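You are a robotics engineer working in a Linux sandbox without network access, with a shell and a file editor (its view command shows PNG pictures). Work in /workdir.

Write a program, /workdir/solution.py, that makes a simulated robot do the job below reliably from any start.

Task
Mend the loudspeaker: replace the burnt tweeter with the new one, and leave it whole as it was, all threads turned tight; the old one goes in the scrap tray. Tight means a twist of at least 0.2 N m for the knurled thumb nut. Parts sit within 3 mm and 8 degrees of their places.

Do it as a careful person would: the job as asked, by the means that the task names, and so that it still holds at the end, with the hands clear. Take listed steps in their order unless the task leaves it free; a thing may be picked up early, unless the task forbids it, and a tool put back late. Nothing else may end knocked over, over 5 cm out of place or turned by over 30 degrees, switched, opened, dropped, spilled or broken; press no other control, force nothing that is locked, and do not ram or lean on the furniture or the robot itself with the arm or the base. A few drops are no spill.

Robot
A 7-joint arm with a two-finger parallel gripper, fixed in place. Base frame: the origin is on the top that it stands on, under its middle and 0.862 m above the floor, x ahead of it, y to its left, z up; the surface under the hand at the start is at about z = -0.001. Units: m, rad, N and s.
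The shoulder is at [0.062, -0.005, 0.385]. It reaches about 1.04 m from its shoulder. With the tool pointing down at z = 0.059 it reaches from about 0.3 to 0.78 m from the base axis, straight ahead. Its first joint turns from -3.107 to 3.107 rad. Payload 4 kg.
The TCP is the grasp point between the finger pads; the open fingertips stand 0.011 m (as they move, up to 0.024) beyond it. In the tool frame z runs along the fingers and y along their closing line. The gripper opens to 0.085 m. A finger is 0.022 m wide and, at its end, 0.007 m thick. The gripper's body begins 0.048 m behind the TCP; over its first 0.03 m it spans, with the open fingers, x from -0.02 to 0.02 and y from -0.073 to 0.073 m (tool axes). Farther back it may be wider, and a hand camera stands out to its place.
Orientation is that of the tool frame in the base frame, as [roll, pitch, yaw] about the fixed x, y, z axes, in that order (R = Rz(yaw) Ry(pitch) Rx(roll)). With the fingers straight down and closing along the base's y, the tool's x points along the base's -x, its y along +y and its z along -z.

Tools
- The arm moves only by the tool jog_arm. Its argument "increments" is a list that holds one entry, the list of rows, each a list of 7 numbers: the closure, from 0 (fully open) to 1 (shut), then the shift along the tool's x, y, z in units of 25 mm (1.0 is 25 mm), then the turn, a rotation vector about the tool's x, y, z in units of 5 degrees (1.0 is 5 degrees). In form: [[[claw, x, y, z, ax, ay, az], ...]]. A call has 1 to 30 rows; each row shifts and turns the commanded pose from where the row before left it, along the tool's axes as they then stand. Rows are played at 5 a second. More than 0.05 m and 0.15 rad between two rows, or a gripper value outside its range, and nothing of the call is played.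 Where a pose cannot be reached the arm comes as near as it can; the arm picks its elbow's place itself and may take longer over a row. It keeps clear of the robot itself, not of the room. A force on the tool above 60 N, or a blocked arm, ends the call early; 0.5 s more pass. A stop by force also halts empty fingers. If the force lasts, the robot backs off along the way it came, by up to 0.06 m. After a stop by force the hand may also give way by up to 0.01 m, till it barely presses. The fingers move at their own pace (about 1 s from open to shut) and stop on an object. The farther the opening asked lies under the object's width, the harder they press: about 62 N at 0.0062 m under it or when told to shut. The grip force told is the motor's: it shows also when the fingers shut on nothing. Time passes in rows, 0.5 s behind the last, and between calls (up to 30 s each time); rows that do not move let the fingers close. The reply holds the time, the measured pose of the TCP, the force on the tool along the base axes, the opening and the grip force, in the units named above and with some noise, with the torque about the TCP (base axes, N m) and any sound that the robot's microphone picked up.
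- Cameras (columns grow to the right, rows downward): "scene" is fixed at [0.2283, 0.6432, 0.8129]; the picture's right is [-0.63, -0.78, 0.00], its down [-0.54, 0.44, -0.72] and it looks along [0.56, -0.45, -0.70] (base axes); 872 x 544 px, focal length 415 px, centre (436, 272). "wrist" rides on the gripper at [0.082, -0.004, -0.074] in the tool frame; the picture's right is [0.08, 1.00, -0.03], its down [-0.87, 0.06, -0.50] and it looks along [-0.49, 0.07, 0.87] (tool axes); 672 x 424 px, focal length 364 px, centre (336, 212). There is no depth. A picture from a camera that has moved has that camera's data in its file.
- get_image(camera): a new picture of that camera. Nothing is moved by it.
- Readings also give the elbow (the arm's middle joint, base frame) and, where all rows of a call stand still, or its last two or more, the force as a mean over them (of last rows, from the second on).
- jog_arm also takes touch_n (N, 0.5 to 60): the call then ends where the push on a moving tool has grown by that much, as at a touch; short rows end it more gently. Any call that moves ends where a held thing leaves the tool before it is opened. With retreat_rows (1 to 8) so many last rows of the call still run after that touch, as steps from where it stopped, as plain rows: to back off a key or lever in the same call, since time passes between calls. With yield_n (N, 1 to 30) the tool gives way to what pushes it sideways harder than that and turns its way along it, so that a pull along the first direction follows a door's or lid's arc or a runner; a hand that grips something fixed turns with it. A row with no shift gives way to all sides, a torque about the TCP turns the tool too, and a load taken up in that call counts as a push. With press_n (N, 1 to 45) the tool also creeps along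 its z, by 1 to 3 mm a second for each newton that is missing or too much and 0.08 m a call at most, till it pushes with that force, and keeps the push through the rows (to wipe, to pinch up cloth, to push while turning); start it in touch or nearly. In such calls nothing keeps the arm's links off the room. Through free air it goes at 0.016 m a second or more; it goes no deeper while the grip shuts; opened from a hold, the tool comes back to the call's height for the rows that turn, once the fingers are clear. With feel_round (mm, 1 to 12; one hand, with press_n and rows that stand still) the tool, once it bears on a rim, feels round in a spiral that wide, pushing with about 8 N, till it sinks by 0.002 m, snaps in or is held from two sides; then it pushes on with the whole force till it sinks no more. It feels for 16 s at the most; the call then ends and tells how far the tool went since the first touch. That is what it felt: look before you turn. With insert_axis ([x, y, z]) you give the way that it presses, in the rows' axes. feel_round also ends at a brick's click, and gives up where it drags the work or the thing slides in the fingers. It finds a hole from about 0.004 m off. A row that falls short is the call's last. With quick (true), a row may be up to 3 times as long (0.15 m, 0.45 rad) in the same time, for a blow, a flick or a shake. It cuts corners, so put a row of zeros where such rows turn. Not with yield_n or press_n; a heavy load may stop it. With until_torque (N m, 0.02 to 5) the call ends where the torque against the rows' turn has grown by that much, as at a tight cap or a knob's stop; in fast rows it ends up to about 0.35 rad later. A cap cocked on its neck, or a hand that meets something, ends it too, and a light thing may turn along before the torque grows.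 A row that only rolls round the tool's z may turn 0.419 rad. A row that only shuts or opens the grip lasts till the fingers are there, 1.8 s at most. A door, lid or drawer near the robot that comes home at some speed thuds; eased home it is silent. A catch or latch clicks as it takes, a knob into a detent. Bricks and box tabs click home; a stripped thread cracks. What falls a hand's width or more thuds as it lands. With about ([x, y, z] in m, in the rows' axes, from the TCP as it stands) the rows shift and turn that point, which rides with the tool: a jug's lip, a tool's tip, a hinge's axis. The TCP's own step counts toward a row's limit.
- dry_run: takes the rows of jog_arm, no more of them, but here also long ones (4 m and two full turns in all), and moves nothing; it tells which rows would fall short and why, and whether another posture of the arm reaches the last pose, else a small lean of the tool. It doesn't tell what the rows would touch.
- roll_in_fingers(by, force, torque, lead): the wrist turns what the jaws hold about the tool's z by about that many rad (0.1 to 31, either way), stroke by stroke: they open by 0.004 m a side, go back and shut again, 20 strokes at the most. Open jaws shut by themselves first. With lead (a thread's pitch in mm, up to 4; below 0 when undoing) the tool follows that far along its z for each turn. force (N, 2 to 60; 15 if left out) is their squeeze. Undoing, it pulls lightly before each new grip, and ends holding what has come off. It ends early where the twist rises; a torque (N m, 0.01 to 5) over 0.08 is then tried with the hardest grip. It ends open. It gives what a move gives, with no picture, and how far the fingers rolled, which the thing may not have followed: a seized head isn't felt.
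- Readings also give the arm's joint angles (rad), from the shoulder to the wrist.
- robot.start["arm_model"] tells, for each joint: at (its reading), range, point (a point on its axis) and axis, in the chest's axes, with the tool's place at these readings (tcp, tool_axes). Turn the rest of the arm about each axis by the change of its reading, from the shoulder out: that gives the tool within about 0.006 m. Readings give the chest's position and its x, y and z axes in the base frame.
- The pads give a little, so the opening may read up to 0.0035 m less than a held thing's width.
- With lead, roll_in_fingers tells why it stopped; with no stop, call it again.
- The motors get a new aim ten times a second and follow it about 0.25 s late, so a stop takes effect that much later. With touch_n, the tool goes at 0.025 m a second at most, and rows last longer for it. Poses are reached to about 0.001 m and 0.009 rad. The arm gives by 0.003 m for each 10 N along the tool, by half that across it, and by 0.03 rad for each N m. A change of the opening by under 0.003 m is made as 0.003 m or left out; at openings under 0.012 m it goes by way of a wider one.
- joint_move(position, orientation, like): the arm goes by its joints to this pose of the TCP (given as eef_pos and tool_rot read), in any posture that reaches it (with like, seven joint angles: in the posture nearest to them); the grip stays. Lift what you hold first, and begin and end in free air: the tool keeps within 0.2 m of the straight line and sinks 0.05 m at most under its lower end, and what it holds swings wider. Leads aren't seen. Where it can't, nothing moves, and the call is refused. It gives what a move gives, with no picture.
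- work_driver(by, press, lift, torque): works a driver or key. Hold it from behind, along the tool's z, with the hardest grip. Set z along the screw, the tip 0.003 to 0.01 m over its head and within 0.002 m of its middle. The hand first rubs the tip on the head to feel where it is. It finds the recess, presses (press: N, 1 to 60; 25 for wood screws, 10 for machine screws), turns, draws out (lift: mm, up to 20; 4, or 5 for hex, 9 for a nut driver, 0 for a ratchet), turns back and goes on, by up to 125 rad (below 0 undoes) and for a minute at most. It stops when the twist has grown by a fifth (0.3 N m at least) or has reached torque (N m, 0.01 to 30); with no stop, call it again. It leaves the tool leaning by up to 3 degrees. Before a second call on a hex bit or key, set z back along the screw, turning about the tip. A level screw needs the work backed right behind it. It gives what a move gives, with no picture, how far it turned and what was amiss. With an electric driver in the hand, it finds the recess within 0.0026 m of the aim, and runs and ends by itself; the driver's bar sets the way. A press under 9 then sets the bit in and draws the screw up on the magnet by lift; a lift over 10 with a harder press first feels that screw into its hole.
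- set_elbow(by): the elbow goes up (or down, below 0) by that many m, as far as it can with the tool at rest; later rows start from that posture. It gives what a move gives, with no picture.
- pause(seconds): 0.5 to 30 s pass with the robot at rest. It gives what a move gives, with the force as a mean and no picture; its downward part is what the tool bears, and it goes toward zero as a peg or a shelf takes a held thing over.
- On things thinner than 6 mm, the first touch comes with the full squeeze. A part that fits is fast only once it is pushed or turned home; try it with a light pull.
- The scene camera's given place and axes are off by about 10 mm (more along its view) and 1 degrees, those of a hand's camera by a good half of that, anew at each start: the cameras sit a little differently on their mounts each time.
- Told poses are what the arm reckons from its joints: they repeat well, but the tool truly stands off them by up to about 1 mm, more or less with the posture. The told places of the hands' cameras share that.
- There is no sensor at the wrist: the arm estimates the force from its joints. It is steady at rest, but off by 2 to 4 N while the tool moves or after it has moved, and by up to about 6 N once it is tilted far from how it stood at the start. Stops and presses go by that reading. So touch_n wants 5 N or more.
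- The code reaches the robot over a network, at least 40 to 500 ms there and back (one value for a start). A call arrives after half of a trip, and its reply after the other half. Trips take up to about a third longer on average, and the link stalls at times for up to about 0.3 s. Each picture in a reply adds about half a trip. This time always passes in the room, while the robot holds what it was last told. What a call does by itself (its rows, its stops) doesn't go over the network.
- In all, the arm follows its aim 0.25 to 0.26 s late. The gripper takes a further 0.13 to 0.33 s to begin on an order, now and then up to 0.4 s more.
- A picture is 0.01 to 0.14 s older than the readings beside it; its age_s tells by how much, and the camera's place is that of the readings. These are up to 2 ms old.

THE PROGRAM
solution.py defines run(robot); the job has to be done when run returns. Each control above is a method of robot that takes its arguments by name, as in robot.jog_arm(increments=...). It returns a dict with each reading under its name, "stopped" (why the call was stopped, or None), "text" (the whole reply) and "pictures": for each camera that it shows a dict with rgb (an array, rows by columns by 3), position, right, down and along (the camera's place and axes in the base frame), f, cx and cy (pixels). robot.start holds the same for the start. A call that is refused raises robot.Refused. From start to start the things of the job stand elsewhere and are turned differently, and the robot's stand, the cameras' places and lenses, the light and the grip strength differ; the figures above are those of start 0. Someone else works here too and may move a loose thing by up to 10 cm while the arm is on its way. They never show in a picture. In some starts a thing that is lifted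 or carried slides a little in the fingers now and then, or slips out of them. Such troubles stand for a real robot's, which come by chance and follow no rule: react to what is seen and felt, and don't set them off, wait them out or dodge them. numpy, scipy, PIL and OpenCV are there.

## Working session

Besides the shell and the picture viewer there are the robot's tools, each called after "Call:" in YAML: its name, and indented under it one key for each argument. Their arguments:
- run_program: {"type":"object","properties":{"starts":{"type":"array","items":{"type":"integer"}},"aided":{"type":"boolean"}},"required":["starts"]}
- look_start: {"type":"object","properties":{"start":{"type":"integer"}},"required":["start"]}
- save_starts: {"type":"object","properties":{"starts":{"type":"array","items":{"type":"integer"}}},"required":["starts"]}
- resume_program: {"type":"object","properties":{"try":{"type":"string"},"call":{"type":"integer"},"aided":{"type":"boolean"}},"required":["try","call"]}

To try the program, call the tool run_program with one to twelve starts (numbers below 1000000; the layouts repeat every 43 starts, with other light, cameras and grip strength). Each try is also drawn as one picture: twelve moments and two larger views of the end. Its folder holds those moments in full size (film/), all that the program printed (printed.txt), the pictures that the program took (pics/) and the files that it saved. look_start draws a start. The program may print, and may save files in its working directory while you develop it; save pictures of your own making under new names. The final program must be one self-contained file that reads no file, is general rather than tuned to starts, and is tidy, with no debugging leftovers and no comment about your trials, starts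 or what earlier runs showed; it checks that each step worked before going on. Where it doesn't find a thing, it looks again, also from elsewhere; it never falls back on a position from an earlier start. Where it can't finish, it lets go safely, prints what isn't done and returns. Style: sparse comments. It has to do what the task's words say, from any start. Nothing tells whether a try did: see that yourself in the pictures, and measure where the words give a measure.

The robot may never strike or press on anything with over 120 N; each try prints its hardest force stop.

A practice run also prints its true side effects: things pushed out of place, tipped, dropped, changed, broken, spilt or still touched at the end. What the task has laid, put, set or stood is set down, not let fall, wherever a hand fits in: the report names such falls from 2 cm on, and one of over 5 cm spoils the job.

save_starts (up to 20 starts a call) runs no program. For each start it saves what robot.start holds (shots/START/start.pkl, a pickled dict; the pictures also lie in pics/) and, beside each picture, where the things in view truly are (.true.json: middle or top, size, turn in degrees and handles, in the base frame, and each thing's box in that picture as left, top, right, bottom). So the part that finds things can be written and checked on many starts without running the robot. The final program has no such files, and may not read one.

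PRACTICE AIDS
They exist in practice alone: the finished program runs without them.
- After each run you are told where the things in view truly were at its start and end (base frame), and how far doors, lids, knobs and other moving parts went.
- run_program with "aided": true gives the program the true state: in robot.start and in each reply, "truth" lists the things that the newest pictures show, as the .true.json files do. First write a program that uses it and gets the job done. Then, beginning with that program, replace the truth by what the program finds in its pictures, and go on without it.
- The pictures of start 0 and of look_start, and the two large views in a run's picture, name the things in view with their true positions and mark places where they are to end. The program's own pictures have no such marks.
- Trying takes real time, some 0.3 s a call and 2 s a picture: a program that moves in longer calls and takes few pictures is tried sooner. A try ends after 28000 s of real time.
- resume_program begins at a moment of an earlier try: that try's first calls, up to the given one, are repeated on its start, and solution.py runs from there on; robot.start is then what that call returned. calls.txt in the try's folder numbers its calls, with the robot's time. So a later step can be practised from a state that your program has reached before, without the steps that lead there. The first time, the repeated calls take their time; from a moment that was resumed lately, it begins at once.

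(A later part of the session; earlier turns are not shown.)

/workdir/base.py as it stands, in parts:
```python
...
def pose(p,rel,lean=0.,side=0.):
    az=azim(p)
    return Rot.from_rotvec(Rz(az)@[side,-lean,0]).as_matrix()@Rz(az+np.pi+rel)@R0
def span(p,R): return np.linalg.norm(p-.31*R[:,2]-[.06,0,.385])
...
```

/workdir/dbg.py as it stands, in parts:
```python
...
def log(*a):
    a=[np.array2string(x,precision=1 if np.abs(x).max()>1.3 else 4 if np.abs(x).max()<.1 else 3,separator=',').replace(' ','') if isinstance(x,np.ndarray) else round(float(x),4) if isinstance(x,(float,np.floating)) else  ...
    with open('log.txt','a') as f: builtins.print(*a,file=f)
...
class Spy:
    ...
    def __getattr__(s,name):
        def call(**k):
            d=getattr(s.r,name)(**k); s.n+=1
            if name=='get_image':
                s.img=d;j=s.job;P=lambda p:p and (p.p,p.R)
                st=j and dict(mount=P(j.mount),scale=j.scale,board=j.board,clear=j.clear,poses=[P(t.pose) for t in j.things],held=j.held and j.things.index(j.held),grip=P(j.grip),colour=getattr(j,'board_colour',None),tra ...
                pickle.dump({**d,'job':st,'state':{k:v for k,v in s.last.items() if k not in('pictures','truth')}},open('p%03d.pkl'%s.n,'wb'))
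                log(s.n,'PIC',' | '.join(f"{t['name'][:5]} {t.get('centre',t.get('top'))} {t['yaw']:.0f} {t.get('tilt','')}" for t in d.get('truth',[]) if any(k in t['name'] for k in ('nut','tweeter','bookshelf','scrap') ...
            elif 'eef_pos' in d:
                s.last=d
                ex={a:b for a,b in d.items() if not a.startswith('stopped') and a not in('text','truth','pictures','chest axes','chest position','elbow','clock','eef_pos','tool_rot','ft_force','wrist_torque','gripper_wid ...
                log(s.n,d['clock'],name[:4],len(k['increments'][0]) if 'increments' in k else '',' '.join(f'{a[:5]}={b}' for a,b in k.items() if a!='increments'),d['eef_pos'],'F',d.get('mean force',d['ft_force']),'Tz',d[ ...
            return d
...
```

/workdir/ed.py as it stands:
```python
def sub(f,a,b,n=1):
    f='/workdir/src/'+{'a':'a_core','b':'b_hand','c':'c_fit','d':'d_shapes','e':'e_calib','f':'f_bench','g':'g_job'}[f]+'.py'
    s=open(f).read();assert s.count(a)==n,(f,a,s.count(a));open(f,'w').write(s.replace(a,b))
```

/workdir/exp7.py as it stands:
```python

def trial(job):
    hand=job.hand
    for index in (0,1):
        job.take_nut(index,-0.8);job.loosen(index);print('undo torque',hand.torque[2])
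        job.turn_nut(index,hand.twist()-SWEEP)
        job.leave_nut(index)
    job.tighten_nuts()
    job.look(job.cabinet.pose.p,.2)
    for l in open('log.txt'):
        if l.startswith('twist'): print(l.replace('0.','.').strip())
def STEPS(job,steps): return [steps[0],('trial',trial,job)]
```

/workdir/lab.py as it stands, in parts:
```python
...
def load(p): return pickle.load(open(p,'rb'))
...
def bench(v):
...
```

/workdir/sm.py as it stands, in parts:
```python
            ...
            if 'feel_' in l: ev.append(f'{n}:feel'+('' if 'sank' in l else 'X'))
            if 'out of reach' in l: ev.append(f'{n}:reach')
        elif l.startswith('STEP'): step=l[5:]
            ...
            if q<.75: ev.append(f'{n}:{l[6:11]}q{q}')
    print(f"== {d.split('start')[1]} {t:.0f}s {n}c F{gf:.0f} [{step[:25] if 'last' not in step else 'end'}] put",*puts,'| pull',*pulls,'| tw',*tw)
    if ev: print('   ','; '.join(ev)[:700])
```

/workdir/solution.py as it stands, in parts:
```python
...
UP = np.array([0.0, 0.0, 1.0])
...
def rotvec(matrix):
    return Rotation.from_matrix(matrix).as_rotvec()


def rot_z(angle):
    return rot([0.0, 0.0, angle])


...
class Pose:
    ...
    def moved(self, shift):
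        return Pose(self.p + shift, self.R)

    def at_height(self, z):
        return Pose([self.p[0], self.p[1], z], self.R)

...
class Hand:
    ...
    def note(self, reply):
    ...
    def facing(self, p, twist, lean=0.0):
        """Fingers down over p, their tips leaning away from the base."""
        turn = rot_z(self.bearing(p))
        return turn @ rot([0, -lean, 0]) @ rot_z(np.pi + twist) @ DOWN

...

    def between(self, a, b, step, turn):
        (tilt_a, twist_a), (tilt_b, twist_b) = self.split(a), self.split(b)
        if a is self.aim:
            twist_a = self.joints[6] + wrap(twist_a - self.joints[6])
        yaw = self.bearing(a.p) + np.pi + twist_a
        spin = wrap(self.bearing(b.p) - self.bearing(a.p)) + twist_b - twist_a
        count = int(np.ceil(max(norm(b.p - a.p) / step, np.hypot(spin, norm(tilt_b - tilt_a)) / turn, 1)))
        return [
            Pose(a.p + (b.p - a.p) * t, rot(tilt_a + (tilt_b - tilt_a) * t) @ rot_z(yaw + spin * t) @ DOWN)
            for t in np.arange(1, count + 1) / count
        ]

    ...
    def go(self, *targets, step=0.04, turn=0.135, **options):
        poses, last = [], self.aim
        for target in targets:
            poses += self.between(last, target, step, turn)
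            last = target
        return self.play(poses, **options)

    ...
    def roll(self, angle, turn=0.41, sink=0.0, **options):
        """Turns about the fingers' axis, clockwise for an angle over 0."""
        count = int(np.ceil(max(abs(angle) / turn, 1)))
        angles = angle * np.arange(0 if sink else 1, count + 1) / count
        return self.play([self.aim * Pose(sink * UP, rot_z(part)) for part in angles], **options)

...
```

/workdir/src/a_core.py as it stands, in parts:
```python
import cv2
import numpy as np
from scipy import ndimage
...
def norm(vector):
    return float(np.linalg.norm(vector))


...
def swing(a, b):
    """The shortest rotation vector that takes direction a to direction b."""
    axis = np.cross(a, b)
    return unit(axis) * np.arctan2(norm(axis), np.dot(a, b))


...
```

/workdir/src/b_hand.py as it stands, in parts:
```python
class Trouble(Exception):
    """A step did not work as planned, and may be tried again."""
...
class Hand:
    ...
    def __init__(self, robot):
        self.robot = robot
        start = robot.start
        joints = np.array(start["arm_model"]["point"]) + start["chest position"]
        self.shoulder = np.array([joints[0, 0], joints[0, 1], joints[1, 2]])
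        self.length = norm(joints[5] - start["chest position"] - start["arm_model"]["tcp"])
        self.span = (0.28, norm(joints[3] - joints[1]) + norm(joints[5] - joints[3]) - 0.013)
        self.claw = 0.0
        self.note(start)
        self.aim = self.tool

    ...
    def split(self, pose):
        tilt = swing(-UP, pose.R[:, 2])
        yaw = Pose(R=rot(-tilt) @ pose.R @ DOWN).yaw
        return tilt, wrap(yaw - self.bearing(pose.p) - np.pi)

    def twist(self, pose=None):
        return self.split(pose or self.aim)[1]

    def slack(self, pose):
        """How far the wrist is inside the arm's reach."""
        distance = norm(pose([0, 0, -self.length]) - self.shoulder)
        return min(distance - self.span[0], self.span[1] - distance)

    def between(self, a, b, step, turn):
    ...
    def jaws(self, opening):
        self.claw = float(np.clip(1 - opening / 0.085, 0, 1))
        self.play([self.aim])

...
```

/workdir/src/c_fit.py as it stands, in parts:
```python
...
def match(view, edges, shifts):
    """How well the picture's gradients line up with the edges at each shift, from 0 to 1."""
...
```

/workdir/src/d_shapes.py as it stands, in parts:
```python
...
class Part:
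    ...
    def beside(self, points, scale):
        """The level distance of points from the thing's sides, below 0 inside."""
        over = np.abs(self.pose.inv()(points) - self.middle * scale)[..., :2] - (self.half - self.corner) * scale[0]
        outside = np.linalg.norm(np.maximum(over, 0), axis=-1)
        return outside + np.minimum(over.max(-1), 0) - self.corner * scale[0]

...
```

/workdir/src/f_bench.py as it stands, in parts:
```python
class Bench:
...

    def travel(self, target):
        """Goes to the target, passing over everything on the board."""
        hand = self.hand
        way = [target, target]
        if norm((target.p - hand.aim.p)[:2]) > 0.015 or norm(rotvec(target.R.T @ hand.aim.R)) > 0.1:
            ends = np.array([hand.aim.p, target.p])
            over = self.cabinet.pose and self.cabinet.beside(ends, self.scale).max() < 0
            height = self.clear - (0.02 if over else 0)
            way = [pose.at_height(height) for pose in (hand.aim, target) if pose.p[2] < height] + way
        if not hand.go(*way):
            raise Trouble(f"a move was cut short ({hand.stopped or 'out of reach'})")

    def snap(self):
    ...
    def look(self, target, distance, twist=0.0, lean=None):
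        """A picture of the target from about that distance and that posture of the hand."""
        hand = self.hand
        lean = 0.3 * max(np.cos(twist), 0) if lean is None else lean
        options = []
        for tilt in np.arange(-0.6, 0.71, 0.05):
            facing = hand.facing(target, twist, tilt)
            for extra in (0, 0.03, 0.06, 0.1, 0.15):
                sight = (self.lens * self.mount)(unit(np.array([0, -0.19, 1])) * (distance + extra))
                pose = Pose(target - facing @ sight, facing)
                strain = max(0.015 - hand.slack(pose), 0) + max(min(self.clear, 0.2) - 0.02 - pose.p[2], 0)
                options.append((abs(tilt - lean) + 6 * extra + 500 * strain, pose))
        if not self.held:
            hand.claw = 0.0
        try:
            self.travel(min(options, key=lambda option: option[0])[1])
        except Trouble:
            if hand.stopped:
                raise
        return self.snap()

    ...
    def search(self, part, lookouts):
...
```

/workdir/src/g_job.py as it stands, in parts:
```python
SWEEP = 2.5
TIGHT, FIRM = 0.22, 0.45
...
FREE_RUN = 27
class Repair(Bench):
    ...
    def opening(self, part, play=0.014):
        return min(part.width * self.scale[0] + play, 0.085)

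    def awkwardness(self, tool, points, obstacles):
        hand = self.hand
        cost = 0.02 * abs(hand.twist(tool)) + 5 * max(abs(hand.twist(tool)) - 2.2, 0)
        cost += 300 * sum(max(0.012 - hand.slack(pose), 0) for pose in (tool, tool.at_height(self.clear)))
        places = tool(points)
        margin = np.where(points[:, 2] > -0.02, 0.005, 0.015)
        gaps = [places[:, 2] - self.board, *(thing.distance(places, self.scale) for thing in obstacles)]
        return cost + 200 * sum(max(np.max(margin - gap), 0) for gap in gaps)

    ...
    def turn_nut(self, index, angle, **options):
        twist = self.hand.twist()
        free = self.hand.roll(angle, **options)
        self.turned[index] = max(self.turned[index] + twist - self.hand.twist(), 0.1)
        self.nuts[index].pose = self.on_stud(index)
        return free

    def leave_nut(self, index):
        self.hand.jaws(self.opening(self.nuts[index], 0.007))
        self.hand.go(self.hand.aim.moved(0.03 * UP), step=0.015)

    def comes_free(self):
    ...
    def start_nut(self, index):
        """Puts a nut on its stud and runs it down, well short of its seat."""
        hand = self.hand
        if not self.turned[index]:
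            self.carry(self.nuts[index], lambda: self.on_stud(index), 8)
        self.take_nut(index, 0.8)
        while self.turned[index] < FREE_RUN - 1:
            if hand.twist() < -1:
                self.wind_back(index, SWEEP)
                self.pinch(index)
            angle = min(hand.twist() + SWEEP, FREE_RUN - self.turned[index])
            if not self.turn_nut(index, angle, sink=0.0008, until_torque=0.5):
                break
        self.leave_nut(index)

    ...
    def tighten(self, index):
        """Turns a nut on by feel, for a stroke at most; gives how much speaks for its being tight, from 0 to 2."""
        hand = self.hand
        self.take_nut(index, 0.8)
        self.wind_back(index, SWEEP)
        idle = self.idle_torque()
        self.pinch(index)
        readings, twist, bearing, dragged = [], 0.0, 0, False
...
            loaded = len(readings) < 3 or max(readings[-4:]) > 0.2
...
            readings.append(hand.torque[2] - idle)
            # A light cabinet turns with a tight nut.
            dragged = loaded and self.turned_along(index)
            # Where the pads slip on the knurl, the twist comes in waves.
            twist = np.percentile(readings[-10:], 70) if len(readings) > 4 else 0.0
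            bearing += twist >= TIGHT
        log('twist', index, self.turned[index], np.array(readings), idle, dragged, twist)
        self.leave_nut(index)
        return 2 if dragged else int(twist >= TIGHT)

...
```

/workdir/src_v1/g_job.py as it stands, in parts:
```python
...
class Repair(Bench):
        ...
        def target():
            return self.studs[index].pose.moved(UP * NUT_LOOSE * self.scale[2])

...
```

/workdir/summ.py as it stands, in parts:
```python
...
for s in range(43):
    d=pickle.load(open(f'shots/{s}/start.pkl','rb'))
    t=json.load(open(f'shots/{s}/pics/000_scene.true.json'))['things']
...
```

```bash
cd /workdir; python3 - <<'E'
import pickle,glob,numpy as np,re
np.set_printoptions(precision=2,suppress=True,linewidth=200)
for s in (38,41):
    d=pickle.load(open(f'runs/022_start{s}/start.pkl','rb'));print(s,'start',np.array(d['joint angles']),d['elbow'])
    if s==38: print(d['arm_model']['range'])
    fs=sorted(glob.glob(f'runs/022_start{s}/p???.pkl'))
    for f in fs[:60:5]:
        st=pickle.load(open(f,'rb'))['state'];print('  ',f[-8:-4],np.array(st['joint angles']),np.array(st['elbow']),np.array(st['eef_pos']))
for d in sorted(glob.glob('runs/020*')+glob.glob('runs/022*')):
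    J=[]
    for i,l in enumerate(open(d+'/log.txt')):
        m=re.search(r'j3/7 (\S+) (\S+)',l)
        if m: J.append((float(m[1]),float(m[2])))
        if i>1500: break
    J=np.array(J);print(d[5:],'j3 %.1f [%.1f %.1f]'%(J[0,0],J[:,0].min(),J[:,0].max()),'j7 [%.2f %.2f]'%(J[:,1].min(),J[:,1].max()),end=' | ')
E
grep -n "while " src/*.py; du -sh runs/022_start41; df -h /workdir | tail -1
```

```text
38 start [-2.4  -0.73 -1.47  1.56 -0.73  1.64 -2.24] [0.2641, 0.1999, 0.694]
[[-3.05433, 3.05433], [-2.19911, 2.19911], [-3.05433, 3.05433], [0.03491, 2.53073], [-3.05433, 3.05433], [-2.04204, 2.04204], [-3.05433, 3.05433]]
   p002 [-2.4  -0.73 -1.47  1.56 -0.73  1.64 -2.24] [0.26 0.2  0.69] [ 0.46 -0.04  0.4 ]
   p012 [-2.75 -1.2  -1.46  1.75 -1.45  1.47  1.06] [0.42 0.16 0.53] [ 0.57 -0.18  0.24]
   p022 [-2.28 -1.23 -1.38  2.32 -1.49  1.44  1.48] [0.31 0.31 0.52] [ 0.43 -0.    0.19]
   p036 [-2.72 -1.43 -1.51  1.32 -1.44  1.66 -0.81] [0.44 0.18 0.44] [ 0.63 -0.07  0.15]
   p162 [-3.07 -1.24 -1.88  1.04 -1.13  1.49  0.53] [0.46 0.04 0.51] [ 0.66 -0.2   0.17]
   p181 [-2.7  -1.59 -1.58  2.04 -1.59  1.58  0.03] [0.44 0.19 0.37] [ 0.43 -0.12  0.06]
   p203 [-2.91 -1.36 -1.46  1.13 -1.61  1.51  0.66] [0.46 0.11 0.47] [ 0.74 -0.16  0.22]
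   p235 [-3.06 -1.36 -1.53  0.77 -1.57  1.48  0.45] [0.47 0.05 0.47] [ 0.8  -0.18  0.22]
   p260 [-2.64 -1.34 -1.49  1.83 -1.7   1.43  1.19] [0.41 0.21 0.47] [ 0.61 -0.12  0.19]
41 start [ 0.03  0.28  0.65  1.64 -0.18  1.28 -2.48] [0.1809, -0.0031, 0.7881]
   p002 [ 0.03  0.28  0.65  1.64 -0.17  1.29 -2.48] [ 0.18 -0.    0.79] [ 0.42 -0.18  0.39]
   p012 [-0.28  0.31 -0.17  2.18  0.12  0.36 -0.1 ] [ 0.18 -0.04  0.79] [ 0.46 -0.05  0.24]
   p022 [ 0.07  0.41 -0.25  2.33  0.26  0.38 -0.25] [0.22 0.01 0.77] [0.35 0.08 0.18]
   p036 [ 0.33  0.66  0.18  1.91 -0.2   0.59 -1.55] [0.31 0.08 0.72] [0.48 0.09 0.15]
   p144 [-0.3   0.72 -0.39  1.75  0.38  0.75 -0.35] [ 0.32 -0.09  0.7 ] [ 0.53 -0.02  0.17]
   p163 [ 0.05  1.35 -0.33  0.62  0.35  1.21 -0.33] [0.47 0.01 0.48] [0.75 0.1  0.06]
   p186 [-0.13  1.27 -0.31  0.66  0.32  1.24 -0.13] [ 0.46 -0.06  0.51] [ 0.75 -0.03  0.1 ]
   p204 [ 0.41  1.49  1.31  0.65  1.83 -1.49 -3.  ] [0.45 0.16 0.41] [0.75 0.1  0.07]
   p233 [ 0.98  0.95  1.33  1.89  2.13 -1.2  -1.39] [0.26 0.28 0.62] [0.48 0.09 0.19]
   p260 [ 0.8   1.23  1.66  1.96  1.92 -1.51 -0.48] [0.35 0.28 0.52] [ 0.47 -0.01  0.19]
020_start12 j3 0.1 [-1.2 1.1] j7 [-2.28 1.77] | 020_start15 j3 0.8 [-1.2 1.1] j7 [-2.50 1.80] | 020_start20 j3 0.5 [-1.4 1.2] j7 [-2.83 1.88] | 020_start21 j3 0.9 [-1.4 1.2] j7 [-2.85 1.94] | 020_start22 j3 -0.5 [-1.4 1.1] j7 [-2.81 2.40] | 020_start24 j3 0.1 [-1.3 1.1] j7 [-2.63 2.15] | 020_start25 j3 0.2 [-1.4 1.3] j7 [-2.37 1.75] | 020_start26 j3 -0.2 [-1.2 1.4] j7 [-2.25 2.39] | 020_start27 j3 0.6 [-1.4 1.3] j7 [-2.89 1.90] | 020_start28 j3 -0.6 [-1.3 1.2] j7 [-2.63 2.09] | 020_start29 j3 0.8 [-1.3 1.4] j7 [-2.52 1.77] | 020_start30 j3 0.9 [-1.5 1.1] j7 [-2.83 1.84] | 022_start22 j3 -0.5 [-1.1 1.7] j7 [-1.93 3.06] | 022_start32 j3 -0.2 [-1.2 1.7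] j7 [-1.77 2.93] | 022_start33 j3 -0.1 [-1.1 1.8] j7 [-1.81 3.06] | 022_start34 j3 -1.1 [-1.3 1.8] j7 [-2.06 2.92] | 022_start35 j3 -1.1 [-1.5 1.2] j7 [-1.87 2.53] | 022_start36 j3 0.0 [-1.3 1.7] j7 [-2.32 3.00] | 022_start37 j3 0.1 [-1.3 1.8] j7 [-2.24 3.04] | 022_start38 j3 -1.5 [-2.5 -1.3] j7 [-2.24 3.07] | 022_start39 j3 0.9 [-1.2 1.8] j7 [-2.50 3.05] | 022_start40 j3 0.7 [-1.4 1.8] j7 [-2.47 2.94] | 022_start41 j3 0.7 [-1.3 2.0] j7 [-3.06 1.68] | 022_start42 j3 0.9 [-1.4 1.8] j7 [-2.72 3.04] | src/d_shapes.py:69:    """A stud's outline is what shows round it while its nut is gripped."""
src/g_job.py:271:        while options:
src/g_job.py:319:        while self.turned[index] < FREE_RUN - 1:
src/g_job.py:329:        """What the wrist reads, on average, while the open fingers turn."""
src/g_job.py:343:        while hand.twist() > 0.2 - SWEEP and twist < FIRM and bearing < 16 and not dragged:
685M	runs/022_start41
/dev/vda        252G  9.6G   72G  12% /
```

```bash
cd /workdir && rm -f runs/022_start41/p????.pkl runs/022_start41/p?????.pkl; head -700 runs/022_start41/log.txt > /tmp/l && mv /tmp/l runs/022_start41/log.txt; python3 - <<'E'
import re
def show(run,a,b):
    out=[]
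    for l in open(f'runs/{run}/log.txt'):
        m=re.match(r'(\d+) \S+ jog_ (\d+).*?(\[.*?\]).*j3/7 (\S+) (\S+)',l)
        if m and a<=int(m[1])<=b: out.append('%s(%s):%.1f/%.1f'%(m[1],m[2],float(m[4]),float(m[5]))+('!' if 'out of' in l else ''))
    print(run,' '.join(out))
for l in open('runs/022_start33/log.txt'):
    m=re.match(r'(\d+) ',l)
    if m:n=int(m[1])
    if l.startswith('STEP tight'): break
show('022_start33',n-16,n+50)
show('022_start41',184,206)
E
grep -E "^(19[0-9]|20[0-4]) " runs/022_start41/log.txt | grep -v PIC | cut -c1-140; python3 sm.py 022 | cut -c1-420
```

```text
022_start33 292(1):1.1/-1.6 293(1):1.1/-1.6 294(13):-1.0/1.6 295(1):-1.0/1.6 296(14):1.0/-1.6 297(1):1.0/-1.6 298(1):1.0/-1.6 299(13):-1.0/1.6 300(1):-1.0/1.6 301(14):1.1/-1.6 302(1):1.1/-1.6 303(1):1.1/-1.6 304(13):-1.0/1.7 305(1):-1.0/1.7 306(9):0.3/-0.4 307(1):0.3/-0.4 308(2):0.3/-0.4 309(16):-0.3/0.9 311(1):-0.3/0.9 312(4):-0.2/0.9 313(12):-0.2/0.9 314(1):-0.2/0.9 315(1):-0.2/0.9 316(1):-0.2/0.9 317(4):-1.0/1.7 318(1):-0.9/1.7 319(1):-0.9/1.6 320(1):-0.9/1.5 321(1):-0.9/1.5 322(1):-0.9/1.4 323(1):-0.9/1.4 324(1):-0.8/1.3 326(1):-0.8/1.2 328(1):-0.8/1.2 330(1):-0.6/1.0 331(1):-0.4/0.9 332(1):-0.3/0.7 333(1):-0.2/0.5 334(1):-0.1/0.2 335(1):-0.1/0.0 336(1):0.0/-0.2 337(1):0.1/-0.4 338(1):0.2/-0.7 339(1):0.3/-0.9 340(1):0.4/-1.1 341(1):0.6/-1.2 342(1):0.8/-1.4 343(1):1.0/-1.5 344(1):1.0/-1.5 345(2):1.1/-1.6 346(27):0.2/1.5 348(1):0.2/1.5 349(4):0.2/1.5 350(12):0.2/1.5 351(1):0.2/1.5 352(1):0.2/1.5 353(1):0.2/1.5 354(3):-0.2/2.4 355(1):-0.1/2.3 356(1):-0.1/2.2 357(1):-0.1/2.2 358(1):-0.1/2.1
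022_start41 184(1):-0.3/-0.1 185(5):-0.3/-0.1 187(7):-0.3/-0.2 189(13):0.7/-2.0 191(1):0.7/-2.0 192(6):0.7/-2.0 193(13):0.7/-2.0 194(1):0.7/-2.0 195(7):0.7/-2.0 196(21):0.1/-0.4 198(4):0.1/-0.3 199(13):0.1/-0.2 200(1):0.1/-0.2 201(5):0.1/-0.5 203(15):1.3/-3.0 205(1):1.3/-3.0 206(6):1.3/-3.0
191 366.1 jog_ 1  [0.3673, 0.0455, 0.0949] F [1.77, -0.23, 1.48] Tz -0.06 w 0.0528 0.2 j3/7 0.728 -1.988  
192 367.9 jog_ 6 touch=12 [0.3684, 0.0461, 0.0737] F [1.2, -0.4, 1.5] Tz -0.18 w 0.0528 0.0 j3/7 0.696 -2.002  
193 371.2 jog_ 13 touch=8 [0.3682, 0.0459, 0.0501] F [1.9, 1.7, 0.3] Tz -0.25 w 0.0528 0.0 j3/7 0.665 -2.016  
194 373.1 jog_ 1  [0.3682, 0.0461, 0.0503] F [2.14, 1.87, 0.62] Tz -0.23 w 0.0392 44.6 j3/7 0.665 -2.016  
195 375.2 jog_ 7 touch=12 [0.3685, 0.0466, 0.0764] F [2.3, -0.5, -1.6] Tz -0.19 w 0.0392 44.7 j3/7 0.698 -1.981  
196 380.1 jog_ 21  [0.4661, 0.0297, 0.17] F [2.0, -1.8, -2.8] Tz 0.11 w 0.0392 44.5 j3/7 0.129 -0.396  
198 382.0 jog_ 4 touch=12 [0.4675, 0.0295, 0.1572] F [1.9, -1.4, -2.4] Tz 0.29 w 0.0392 44.9 j3/7 0.129 -0.325  
199 385.1 jog_ 13 touch=5 [0.4681, 0.0296, 0.1381] F [3.6, -1.8, -2.1] Tz 0.26 w 0.0392 45.2 j3/7 0.133 -0.218 stopped in row 13: the force 
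200 386.4 jog_ 1  [0.468, 0.0295, 0.138] F [3.49, -1.89, -1.09] Tz 0.28 w 0.0532 0.1 j3/7 0.133 -0.216  
201 388.0 jog_ 5  [0.4675, 0.0293, 0.1832] F [3.6, 0.1, -0.9] Tz 0.03 w 0.0532 0.0 j3/7 0.11 -0.48  
203 392.8 jog_ 15  [0.7529, 0.0962, 0.0715] F [2.2, -0.3, -2.0] Tz -0.03 w 0.0851 0.1 j3/7 1.307 -3.004  
== 22 1061s 669c F63 [end] put 0.1 -0.2 -0.2 0.8 -0.5 -0.9 0.3 0.5 | pull 2 17 3 | tw 0:31/0.03 1:31/0.07 0:36/0.04 1:36/0.01 0:40/0.04 1:40/0.15 0:42/0.22 1:41/0.39 0:42/0.00
== 32 857s 576c F77 [end] put 0.7 1.2 -1.2 0.2 -0.8 -0.7 -0.1 -0.1 | pull 3 6 3 | tw 0:31/0.01 1:31/-0.07 0:36/0.26 1:35/0.45 0:36/0.76 1:35/0.48
== 33 977s 667c F52 [end] put -0.4 -0.7 -0.7 0.1 -0.2 -0.5 0.3 0.1 | pull 3 1 | tw 0:31/0.03 1:31/-0.06 0:36/-0.03 1:36/-0.04 0:40/0.15 1:39/0.46 0:41/0.47 1:40/0.46 0:41/0.50
    181:new tq0.71; 271:feelTraceback (most recent call last):
  File "/workdir/sm.py", line 17, in <module>
    elif l.startswith('twist'): a=l.split();tw.append('%s:%.0f/%.2f'%(a[1],float(a[2]),float(a[-1])))
                                                                                       ~~~~~^^^^^^^
ValueError: could not convert string to float: '[0.003,0.083,-0.127,0.113,0.133,0.083,0.263,0.163,0.193,0.023,0.233,0.243,0.143,0.143,0.293,0.103,-0.077,0.233,0.223,0.303,-0.027,0.233,0.383,0.353,0.293,0.273,0.363,0.353,'
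```

```bash
cd /workdir && python3 - <<'E'
import pickle,numpy as np
np.set_printoptions(precision=2,suppress=True,linewidth=200)
J=np.array([pickle.load(open(f'shots/{s}/start.pkl','rb'))['joint angles'] for s in range(43)])
print(J.min(0),J.max(0));print([(s,J[s]) for s in range(43) if J[s,1]<0.1 or J[s,5]<0.3 or abs(J[s,0])>1.2])
P=np.array([pickle.load(open(f'shots/{s}/start.pkl','rb'))['eef_pos'] for s in range(43)]);print(P.min(0),P.max(0))
from ed import sub
sub('b','''    def between(self''','''    def contorted(self):
        """Whether the shoulder or the wrist has flipped over, which leaves its joints little room."""
        return min(self.joints[1], self.joints[5]) < -0.6 or np.abs(self.joints[:5:2]).max() > 2.3

    def unwind(self):
        """Brings the arm into its usual posture, high over the bench."""
        bearing = self.bearing(self.aim.p)
        place = self.shoulder + rot_z(bearing) @ [0.42, 0, 0.07]
        home = Pose(place, self.facing(place, 0))
        self.go(self.aim.at_height(place[2]))
        orientation = Rotation.from_matrix(home.R).as_euler("xyz").tolist()
        like = [bearing, 0.3, 0, 1.5, 0, 1.3, 0]
        self.note(self.robot.joint_move(position=place.tolist(), orientation=orientation, like=like))
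        self.aim = self.tool if self.stopped else home

    def raise_elbow(self):
        if abs(self.joints[2]) > 0.3:
            self.note(self.robot.set_elbow(by=0.3))

    def between(self''')
s=open('dbg.py').read()
s=s.replace("            d=getattr(s.r,name)(**k); s.n+=1\n","            if s.n>1800: raise RuntimeError('too many calls')\n            d=getattr(s.r,name)(**k); s.n+=1\n").replace('linewidth=200','linewidth=2000')
open('dbg.py','w').write(s)
open('exp8.py','w').write('''
def trial(job):
    hand=job.hand;r=job.robot
    def st(t): print(t,np.round(hand.joints,2),hand.tool.p,r.last['elbow'],r.last['clock'],hand.contorted())
    def tr(t,f):
        try: f();st(t)
        except r.Refused as e: print(t,'refused',e)
    def flip(like):
        hand.note(r.joint_move(position=hand.aim.p.tolist(),orientation=Rotation.from_matrix(hand.aim.R).as_euler("xyz").tolist(),like=like))
    def el(by):
        d=r.set_elbow(by=by);hand.note(d)
    st('start');tr('unwind',hand.unwind)
    hand.go(hand.aim.moved(-.02*UP));print('aim err',(hand.tool.p-hand.aim.p)*1000,rotvec(hand.aim.R.T@hand.tool.R))
    hand.roll(-1.5);st('rolled')
    tr('elbow down',lambda:el(-.1))
    tr('flip',lambda:flip([*hand.joints[:4],hand.joints[4]-np.sign(hand.joints[4])*np.pi,-hand.joints[5],hand.joints[6]-np.sign(hand.joints[6])*np.pi]))
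    tr('unwind',hand.unwind)
    tr('elbow down',lambda:el(-.15))
    tr('raise',hand.raise_elbow);print(r.last['text'][:150])
    hand.go(hand.aim.moved(-.02*UP));print('aim err',(hand.tool.p-hand.aim.p)*1000)
    tr('raise again',lambda:el(.3))
def STEPS(job,steps): return [('trial',trial,job)]
''')
E
cat src/*.py dbg.py exp8.py > solution.py && python3 -c "import solution"
```

```text
[-2.4  -0.73 -1.47  1.25 -0.73  1.06 -2.72] [1.67 0.65 0.92 1.76 0.57 1.64 2.59]
[(10, array([ 1.3 ,  0.28, -0.08,  1.64,  0.02,  1.23,  1.76])), (11, array([-1.23,  0.32,  0.09,  1.48, -0.03,  1.34, -1.83])), (28, array([ 1.67,  0.5 , -0.47,  1.49,  0.24,  1.2 ,  0.96])), (31, array([-2.18,  0.26,  0.08,  1.61, -0.02,  1.27, -0.89])), (38, array([-2.4 , -0.73, -1.47,  1.56, -0.73,  1.64, -2.24]))]
[-0.19 -0.42  0.31] [0.54 0.44 0.43]
```

Call:
run_program:
  starts: [38]
  aided: true

```text
start 38: the program ran to its end; ended at 64 s after 13 calls; force stops 0; side effects: none; picture: runs/023_start38/film.png
truly, at the start (base frame, m): bookshelf loudspeaker cabinet middle [0.689, -0.142, 0.07], turned 165.0 degrees; new tweeter middle [0.512, -0.07, 0.021], turned -27.0 degrees; tweeter clamp bracket middle [0.614, -0.122, 0.121], turned 165.0 degrees; knurled thumb nut middle [0.629, -0.068, 0.131], turned 165.0 degrees; knurled thumb nut middle [0.6, -0.176, 0.133], turned -75.0 degrees; burnt tweeter middle [0.614, -0.122, 0.117], turned 165.0 degrees; power valve middle [0.322, -0.205, 0.027], turned -150.0 degrees
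truly, at the end (base frame, m): bookshelf loudspeaker cabinet middle [0.689, -0.142, 0.07], turned 165.0 degrees; new tweeter middle [0.512, -0.07, 0.021], turned -27.0 degrees; tweeter clamp bracket middle [0.614, -0.122, 0.121], turned 165.0 degrees; knurled thumb nut middle [0.629, -0.068, 0.131], turned 165.0 degrees; knurled thumb nut middle [0.6, -0.176, 0.133], turned -75.0 degrees; burnt tweeter middle [0.614, -0.122, 0.117], turned 165.0 degrees
start [-2.4  -0.73 -1.47  1.56 -0.73  1.64 -2.24] [ 0.4615 -0.0439  0.4033] [0.2641, 0.1999, 0.694] 0.0 True
unwind [-0.12  0.26 -0.01  1.4  -0.    1.48  0.  ] [ 0.4777 -0.0455  0.4553] [0.1649, -0.0181, 0.792] 8.4 False
aim err [-0.4992  0.0647  0.2   ] [0.0056 0.002  0.0028]
rolled [-0.86  0.5  -1.22  1.44  0.47  1.52  1.05] [ 0.4775 -0.0461  0.4346] [0.1819, -0.1561, 0.7561] 11.1 False
elbow down [-0.87  0.88 -1.8   1.44  0.9   1.83  0.64] [ 0.4776 -0.0454  0.4345] [0.2581, -0.254, 0.6568] 13.1 False
flip [-0.88  0.82 -1.72  1.43 -2.31 -1.78 -2.44] [ 0.4777 -0.0458  0.4354] [0.243, -0.2429, 0.676] 27.9 True
unwind [-0.13  0.26 -0.01  1.4   0.    1.48  0.  ] [ 0.4773 -0.0456  0.4548] [0.1638, -0.0191, 0.7922] 53.9 False
elbow down [ 0.69  0.91  2.    1.43 -0.9   1.99  0.93] [ 0.4776 -0.0456  0.4551] [0.3281, 0.2012, 0.6401] 58.5 False
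raise [ 0.5   0.31  0.86  1.42 -0.23  1.51  0.24] [ 0.4777 -0.0457  0.4549] [0.1813, 0.0569, 0.7841] 61.5 False
clock: 61.5
eef_pos: [0.4777, -0.0457, 0.4549]
tool_rot: [3.14, 0.0, -0.112]
ft_force: [-1.5, -0.3, 0.9]
wrist_torque: [0.1, -0.19, -0.02]
gripper_wid
aim err [ 0.1008 -0.1353  0.3   ]
raise again [ 0.31  0.28  0.58  1.47 -0.15  1.43  0.16] [ 0.4778 -0.046   0.435 ] [0.1759, 0.0309, 0.7881] 63.8 False
The new tweeter is fitted, the thumb nuts are tight, and the burnt tweeter is in the tray.
```

View /workdir/runs/023_start38/film.png

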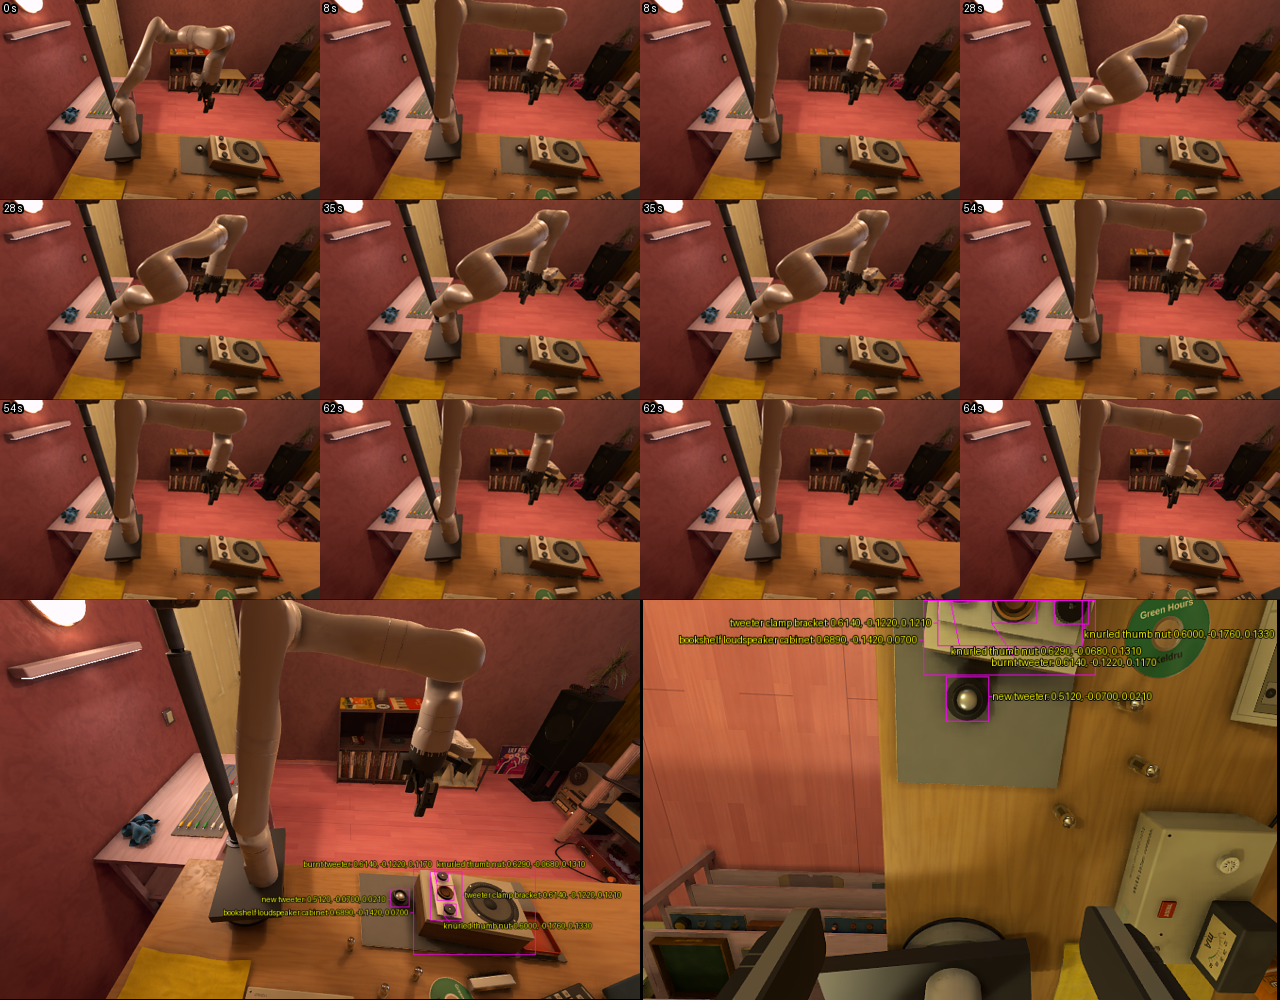

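```bash
cd /workdir && python3 - <<'E'
import pickle,glob,numpy as np
np.set_printoptions(precision=2,suppress=True,linewidth=200)
for d in sorted(glob.glob('runs/020*')+glob.glob('runs/022*')):
    R=[]
    for f in sorted(glob.glob(d+'/p[012]??.pkl')):
        st=pickle.load(open(f,'rb'))['state'];R.append((st['joint angles'][5],f[-7:-4],st['joint angles'][4]))
    print(d[5:],[(round(a,2),b,round(c,1)) for a,b,c in sorted(R,key=lambda r:abs(r[0]))[:3]])
E
```

```text
020_start12 [(0.14, '010', 1.0), (0.14, '196', 0.7), (0.4, '168', 1.3)]
020_start15 [(0.08, '010', 0.2), (0.12, '196', 0.3), (0.15, '169', 0.7)]
020_start20 [(0.13, '010', 0.5), (0.24, '188', 0.7), (0.28, '178', -0.1)]
020_start21 [(0.13, '213', 0.4), (0.14, '022', 0.0), (0.16, '010', 0.1)]
020_start22 [(0.08, '169', 1.2), (0.18, '018', 0.0), (0.19, '026', 0.0)]
020_start24 [(0.02, '213', 0.3), (0.14, '236', 0.4), (-0.15, '225', 0.3)]
020_start25 [(0.11, '149', 0.4), (0.14, '010', 1.0), (0.14, '154', 0.4)]
020_start26 [(0.24, '194', 0.5), (0.25, '010', -0.4), (0.38, '012', -0.5)]
020_start27 [(0.12, '020', 0.1), (0.16, '189', 0.7), (0.19, '010', 0.3)]
020_start28 [(-0.01, '151', 0.3), (0.04, '156', 0.3), (0.04, '245', -0.1)]
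020_start29 [(0.11, '010', 0.0), (0.17, '183', 0.4), (0.38, '018', 0.0)]
020_start30 [(0.04, '176', 0.8), (0.16, '010', 0.1), (0.29, '193', 0.0)]
022_start22 [(0.04, '173', 0.7), (0.18, '018', -0.0), (0.18, '026', 0.0)]
022_start32 [(0.2, '010', -0.6), (0.31, '180', 0.6), (0.44, '012', -0.6)]
022_start33 [(0.09, '010', -1.0), (0.15, '181', 0.1), (0.42, '154', 1.5)]
022_start34 [(0.11, '010', 0.4), (0.34, '012', 0.3), (0.47, '299', 1.6)]
022_start35 [(0.13, '010', 0.1), (0.18, '189', 0.4), (0.34, '012', 0.0)]
022_start36 [(0.1, '245', 0.9), (0.11, '233', 0.9), (0.14, '010', 1.0)]
022_start37 [(0.23, '010', 0.8), (0.35, '179', 0.5), (0.44, '012', 0.6)]
022_start38 [(1.08, '169', -1.1), (1.38, '010', -1.6), (1.41, '119', -1.2)]
022_start39 [(0.19, '010', -0.1), (0.29, '012', -0.1), (0.5, '180', 1.3)]
022_start40 [(0.14, '010', 0.3), (0.26, '190', 0.5), (0.3, '162', 1.3)]
022_start41 [(0.01, '190', 0.2), (0.15, '010', 0.2), (0.36, '012', 0.1)]
022_start42 [(0.04, '010', -0.0), (0.16, '183', 0.3), (0.18, '156', 0.6)]
```

```bash
cd /workdir && python3 - <<'E'
from ed import sub
sub('b','''        self.span = (0.28, norm(joints[3] - joints[1]) + norm(joints[5] - joints[3]) - 0.013)
''','''        self.links = norm(joints[3] - joints[1]), norm(joints[5] - joints[3])
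''')
sub('b','''        return min(distance - self.span[0], self.span[1] - distance)
''','''        return min(distance - 0.28, sum(self.links) - 0.013 - distance)

    def bend(self, pose):
        """The wrist's least bend at this pose; near 0 it may flip over."""
        way = pose([0, 0, -self.length]) - self.shoulder
        upper, fore = self.links
        inner = np.arccos(np.clip((fore**2 + norm(way) ** 2 - upper**2) / (2 * fore * norm(way)), -1, 1))
        return norm(swing(way, pose.R[:, 2])) - inner
''')
sub('b','''        return min(self.joints[1], self.joints[5]) < -0.6 or np.abs(self.joints[:5:2]).max() > 2.3
''','''        return min(self.joints[1], self.joints[5]) < -0.6 or max(abs(self.joints[2]), abs(self.joints[4])) > 2.3
''')
sub('b','''        self.note(self.robot.joint_move(position=place.tolist(), orientation=orientation, like=like))
        self.aim = self.tool if self.stopped else home
''','''        with suppress(self.robot.Refused):
            self.note(self.robot.joint_move(position=place.tolist(), orientation=orientation, like=like))
            self.aim = self.tool if self.stopped else home
''')
sub('b','''            self.note(self.robot.set_elbow(by=0.3))
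''','''            with suppress(self.robot.Refused):
                self.note(self.robot.set_elbow(by=0.3))
''')
sub('a','''import cv2
''','''from contextlib import suppress

import cv2
''')
sub('f','''    def travel(self, target):
        """Goes to the target, passing over everything on the board."""
        hand = self.hand
        way = [target, target]
        if norm((target.p - hand.aim.p)[:2]) > 0.015 or norm(rotvec(target.R.T @ hand.aim.R)) > 0.1:
            ends = np.array([hand.aim.p, target.p])
            over = self.cabinet.pose and self.cabinet.beside(ends, self.scale).max() < 0
            height = self.clear - (0.02 if over else 0)
            way = [pose.at_height(height) for pose in (hand.aim, target) if pose.p[2] < height] + way
        if not hand.go(*way):
            raise Trouble(f"a move was cut short ({hand.stopped or 'out of reach'})")
''','''    def way_to(self, target):
        """Waypoints that pass over everything on the board."""
        start = self.hand.aim
        if norm((target.p - start.p)[:2]) < 0.015 and norm(rotvec(target.R.T @ start.R)) < 0.1:
            return []
        over = self.cabinet.pose and self.cabinet.beside(np.array([start.p, target.p]), self.scale).max() < 0
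        height = self.clear - (0.02 if over else 0)
        return [pose.at_height(height) for pose in (start, target) if pose.p[2] < height]

    def travel(self, target):
        hand = self.hand
        for _ in range(2):
            if hand.contorted():
                hand.unwind()
            arrived = hand.go(*self.way_to(target), target, target)
            if hand.stopped or not hand.contorted():
                break
        if not arrived:
            raise Trouble(f"a move was cut short ({hand.stopped or 'out of reach'})")
''')
sub('f','''                options.append((abs(tilt - lean) + 6 * extra + 500 * strain, pose))
''','''                options.append((abs(tilt - lean) + 6 * extra + 500 * strain + 3 * max(0.2 - hand.bend(pose), 0), pose))
''')
sub('g','''        cost = 0.02 * abs(hand.twist(tool)) + 5 * max(abs(hand.twist(tool)) - 2.2, 0)
''','''        cost = 0.02 * abs(hand.twist(tool)) + 5 * max(abs(hand.twist(tool)) - 2.2, 0) + max(0.2 - hand.bend(tool), 0)
''')
sub('g','''        self.hand.jaws(self.opening(self.nuts[index], 0.007))
        self.hand.go(self.hand.aim.moved(0.03 * UP), step=0.015)
''','''        hand = self.hand
        hand.jaws(self.opening(self.nuts[index], 0.007))
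        hand.go(hand.aim.moved(0.03 * UP), step=0.015)
        hand.roll(hand.twist())
        hand.raise_elbow()
''')
sub('g','''        while self.turned[index] < FREE_RUN - 1:
''','''        for _ in range(9):
''')
sub('g','''until_torque=0.5):
                break
''','''until_torque=0.5) or self.turned[index] > FREE_RUN - 1:
                break
''')
sub('g','''        readings, twist, bearing, dragged = [], 0.0, 0, False
        while hand.twist() > 0.2 - SWEEP and twist < FIRM and bearing < 16 and not dragged:
            loaded = len(readings) < 3 or max(readings[-4:]) > 0.2
            self.turn_nut(index, 0.08 if loaded else 0.3)
''','''        readings, bearing = [], 0
        for step in range(60):
            loaded = step < 3 or max(readings[-4:]) > 0.2
            turned = self.turn_nut(index, 0.08 if loaded else 0.3)
''')
sub('g','''if len(readings) > 4 else 0.0
            bearing += twist >= TIGHT
''','''if step > 3 else 0.0
            bearing += twist >= TIGHT
            if dragged or twist > FIRM or bearing > 15 or not turned or hand.twist() < 0.2 - SWEEP:
                break
''')
s=open('sm.py').read().replace("a=l.split();tw.append('%s:%.0f/%.2f'%(a[1],float(a[2]),float(a[-1])))","a=l.split();tw.append('%s:%.0f/%s'%(a[1],float(a[2]),'D' if 'True' in l else '?' if ',' in a[-1] else '%.0f'%(100*float(a[-1]))))")
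s=s.replace("            if 'out of reach' in l","            if ' join ' in l: ev.append(f'{n}:UNWIND')\n            g=re.search(r'j3/7 (\\S+) (\\S+)',l)\n            if g and n>8: j3=max(j3,abs(float(g[1])));j7=max(j7,abs(float(g[2])))\n            if 'out of reach' in l").replace("gf=0\n","gf=0;j3=j7=0\n").replace("F{gf:.0f} ","F{gf:.0f} j{j3:.1f}/{j7:.1f} ").replace("*tw)","*tw[-7:])")
open('sm.py','w').write(s)
E
python3 sm.py 022 2>&1| cut -c1-330; cat src/e_calib.py
```

```text
== 22 1061s 669c F63 j1.7/3.1 [end] put 0.1 -0.2 -0.2 0.8 -0.5 -0.9 0.3 0.5 | pull 2 17 3 | tw 0:36/4 1:36/1 0:40/4 1:40/15 0:42/D 1:41/D 0:42/D
== 32 857s 576c F77 j1.7/2.9 [end] put 0.7 1.2 -1.2 0.2 -0.8 -0.7 -0.1 -0.1 | pull 3 6 3 | tw 0:31/0 1:31/-8 0:36/26 1:35/44 0:36/76 1:35/48
== 33 977s 667c F52 j1.8/3.1 [end] put -0.4 -0.7 -0.7 0.1 -0.2 -0.5 0.3 0.1 | pull 3 1 | tw 0:36/-3 1:36/-4 0:40/15 1:39/46 0:41/47 1:40/46 0:41/50
    181:new tq0.71; 271:feel
== 34 1238s 832c F48 j1.8/2.9 [end] put -0.2 -0.4 -0.6 -0.3 -0.0 -0.5 0.8 0.9 | pull 7 7 8 5 6 9 5 4 8 6 6 9 6 5 5 3 | tw 0:36/3 1:36/8 0:40/11 1:39/? 0:41/46 1:40/45 0:42/46
    134:TROUBLE a thumb nut does not come off; 159:cabinq0.74; 263:TROUBLE a thumb nut does not come off; 267:cabinq0.67; 299:SLID -0.0021 0.0007; 349:SLID -0.0034 0.0009; 417:feel; 831:brackq0.7
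== 35 923s 562c F96 j1.5/1.9 [end] put -0.3 0.8 -1.1 -0.3 0.1 -0.5 -0.2 -0.1 | pull -0 4 | tw 0:31/7 1:31/8 0:36/37 1:33/38 0:36/81 1:33/57
== 36 963s 612c F45 j1.7/3.0 [end] put -1.8 2.5 -0.4 0.7 -0.2 -0.7 -0.3 -0.3 | pull 1 1 | tw 0:31/12 1:31/4 0:36/44 1:34/41 0:36/56 1:35/51
    136:SLID 0.0054 -0.0003; 155:SLIP; 155:thud; 155:TROUBLE a move was cut short (stopped in row; 163:brackq0.36; 196:SLIP; 196:burnt tweeter did not come up; 218:new tq0.73; 233:brackq0.11
== 37 840s 550c F63 j1.8/3.0 [end] put 0.3 0.4 -1.4 -0.1 0.1 -1.1 -0.2 -0.6 | pull 1 1 | tw 0:31/5 1:31/11 0:33/29 1:33/46 0:34/47 1:33/64
    175:burntq0.74
== 38 702s 271c F46 j2.5/3.1 [putting the burnt tweeter] put -1.0 -1.4 -0.6 | pull 17 17 8 2 2 | tw
    3:reach; 13:reach; 27:reach; 170:reach; 196:reach; 196:TROUBLE a move was cut short (out of reach); 200:reach; 200:TROUBLE a move was cut short (out of reach); 204:reach; 204:TROUBLE a move was cut short (out of reach); 220:reach; 220:TROUBLE a move was cut short (out of reach); 224:reach; 224:TROUBLE a move was cut short (o
== 39 887s 566c F62 j1.8/3.1 [end] put 0.1 0.3 0.1 0.6 0.0 -1.1 -0.2 -0.3 | pull 1 3 | tw 0:31/7 1:31/4 0:36/7 1:35/46 0:36/63 1:36/61 0:37/69
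    153:SLID -0.0041 0.0001; 221:feel; 565:brackq0.72
== 40 855s 556c F52 j1.8/2.9 [end] put 1.0 0.8 -0.5 0.4 -0.5 -0.7 -0.5 -0.1 | pull 5 4 3 | tw 0:31/11 1:31/10 0:34/52 1:32/47 0:35/65 1:33/57
== 41 797s 609c F46 j2.0/3.1 [tightening the thumb nuts] put 0.2 -0.3 -0.9 0.4 -0.4 -0.6 0.4 0.2 | pull 1 18 2 | tw
    240:reach; 265:reach; 300:reach; 301:reach; 302:reach; 303:reach; 304:reach; 305:reach; 306:reach; 307:reach; 308:reach; 309:reach; 310:reach; 311:reach; 312:reach; 313:reach; 314:reach; 315:reach; 316:reach; 317:reach; 318:reach; 319:reach; 320:reach; 321:reach; 322:reach; 323:reach; 324:reach; 325:reach; 326:reach; 327:rea
== 42 951s 652c F39 j1.8/3.0 [end] put -0.1 0.5 0.0 0.8 -0.8 -0.8 0.1 0.0 | pull 2 2 | tw 1:31/1 0:36/4 1:36/2 0:39/? 1:37/38 0:39/53 1:38/47
    183:new tq0.64


def calibrate(views, pose, size):
    """Finds the cabinet's pose and scale, and the error of the camera's mount, from views all round it."""
    scale = np.array([size, size, 0.001])
    corners = block((-40, 120), (-60, 60), (0, 0))[::2]
    seen = []
    for view in views:
        _, place = peaks(view, placed(Pose(R=pose.R), scale, SKETCH), pose.p, 0.045, 0.0015, 1)[0]
        rough = Pose(place, pose.R)
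        x, _ = fit([view], lambda x: placed(shifted(rough, x), scale, SPEAKER), [0.01, 0.01, 0.02, 0.1], (12, 8, 5, 3))
        seen.append(view.project(shifted(rough, x)(corners * scale)))

    def sized(x):
        return scale * (1 + x[[4, 4, 5]])

    def cameras(x):
        return [(view.told * six(x[6:12])).moved(error) for view, error in zip(views, x[12:].reshape(-1, 3))]

    def misses(x):
        points = shifted(pose, x)(corners * sized(x))
        pixels = [view.project(points, camera) for view, camera in zip(views, cameras(x))]
        return np.r_[np.ravel(np.subtract(pixels, seen)), x / spread]

    def model(x):
        return placed(shifted(pose, x), sized(x), SPEAKER)

    spread = np.r_[0.02, 0.02, 0.02, 0.2, 0.1, 0.06, [0.005] * 3, [0.007] * 3, [0.0003] * 3 * len(views)]
    x = least_squares(misses, np.zeros(len(spread)), loss="soft_l1", f_scale=2, x_scale=spread).x
    x, agreement = fit(views, model, spread, (10, 6, 4, 3, 2), cameras, x)
    return shifted(pose, x), sized(x), six(x[6:12]), agreement * (np.abs(x[12:]).max() < 0.003)
```

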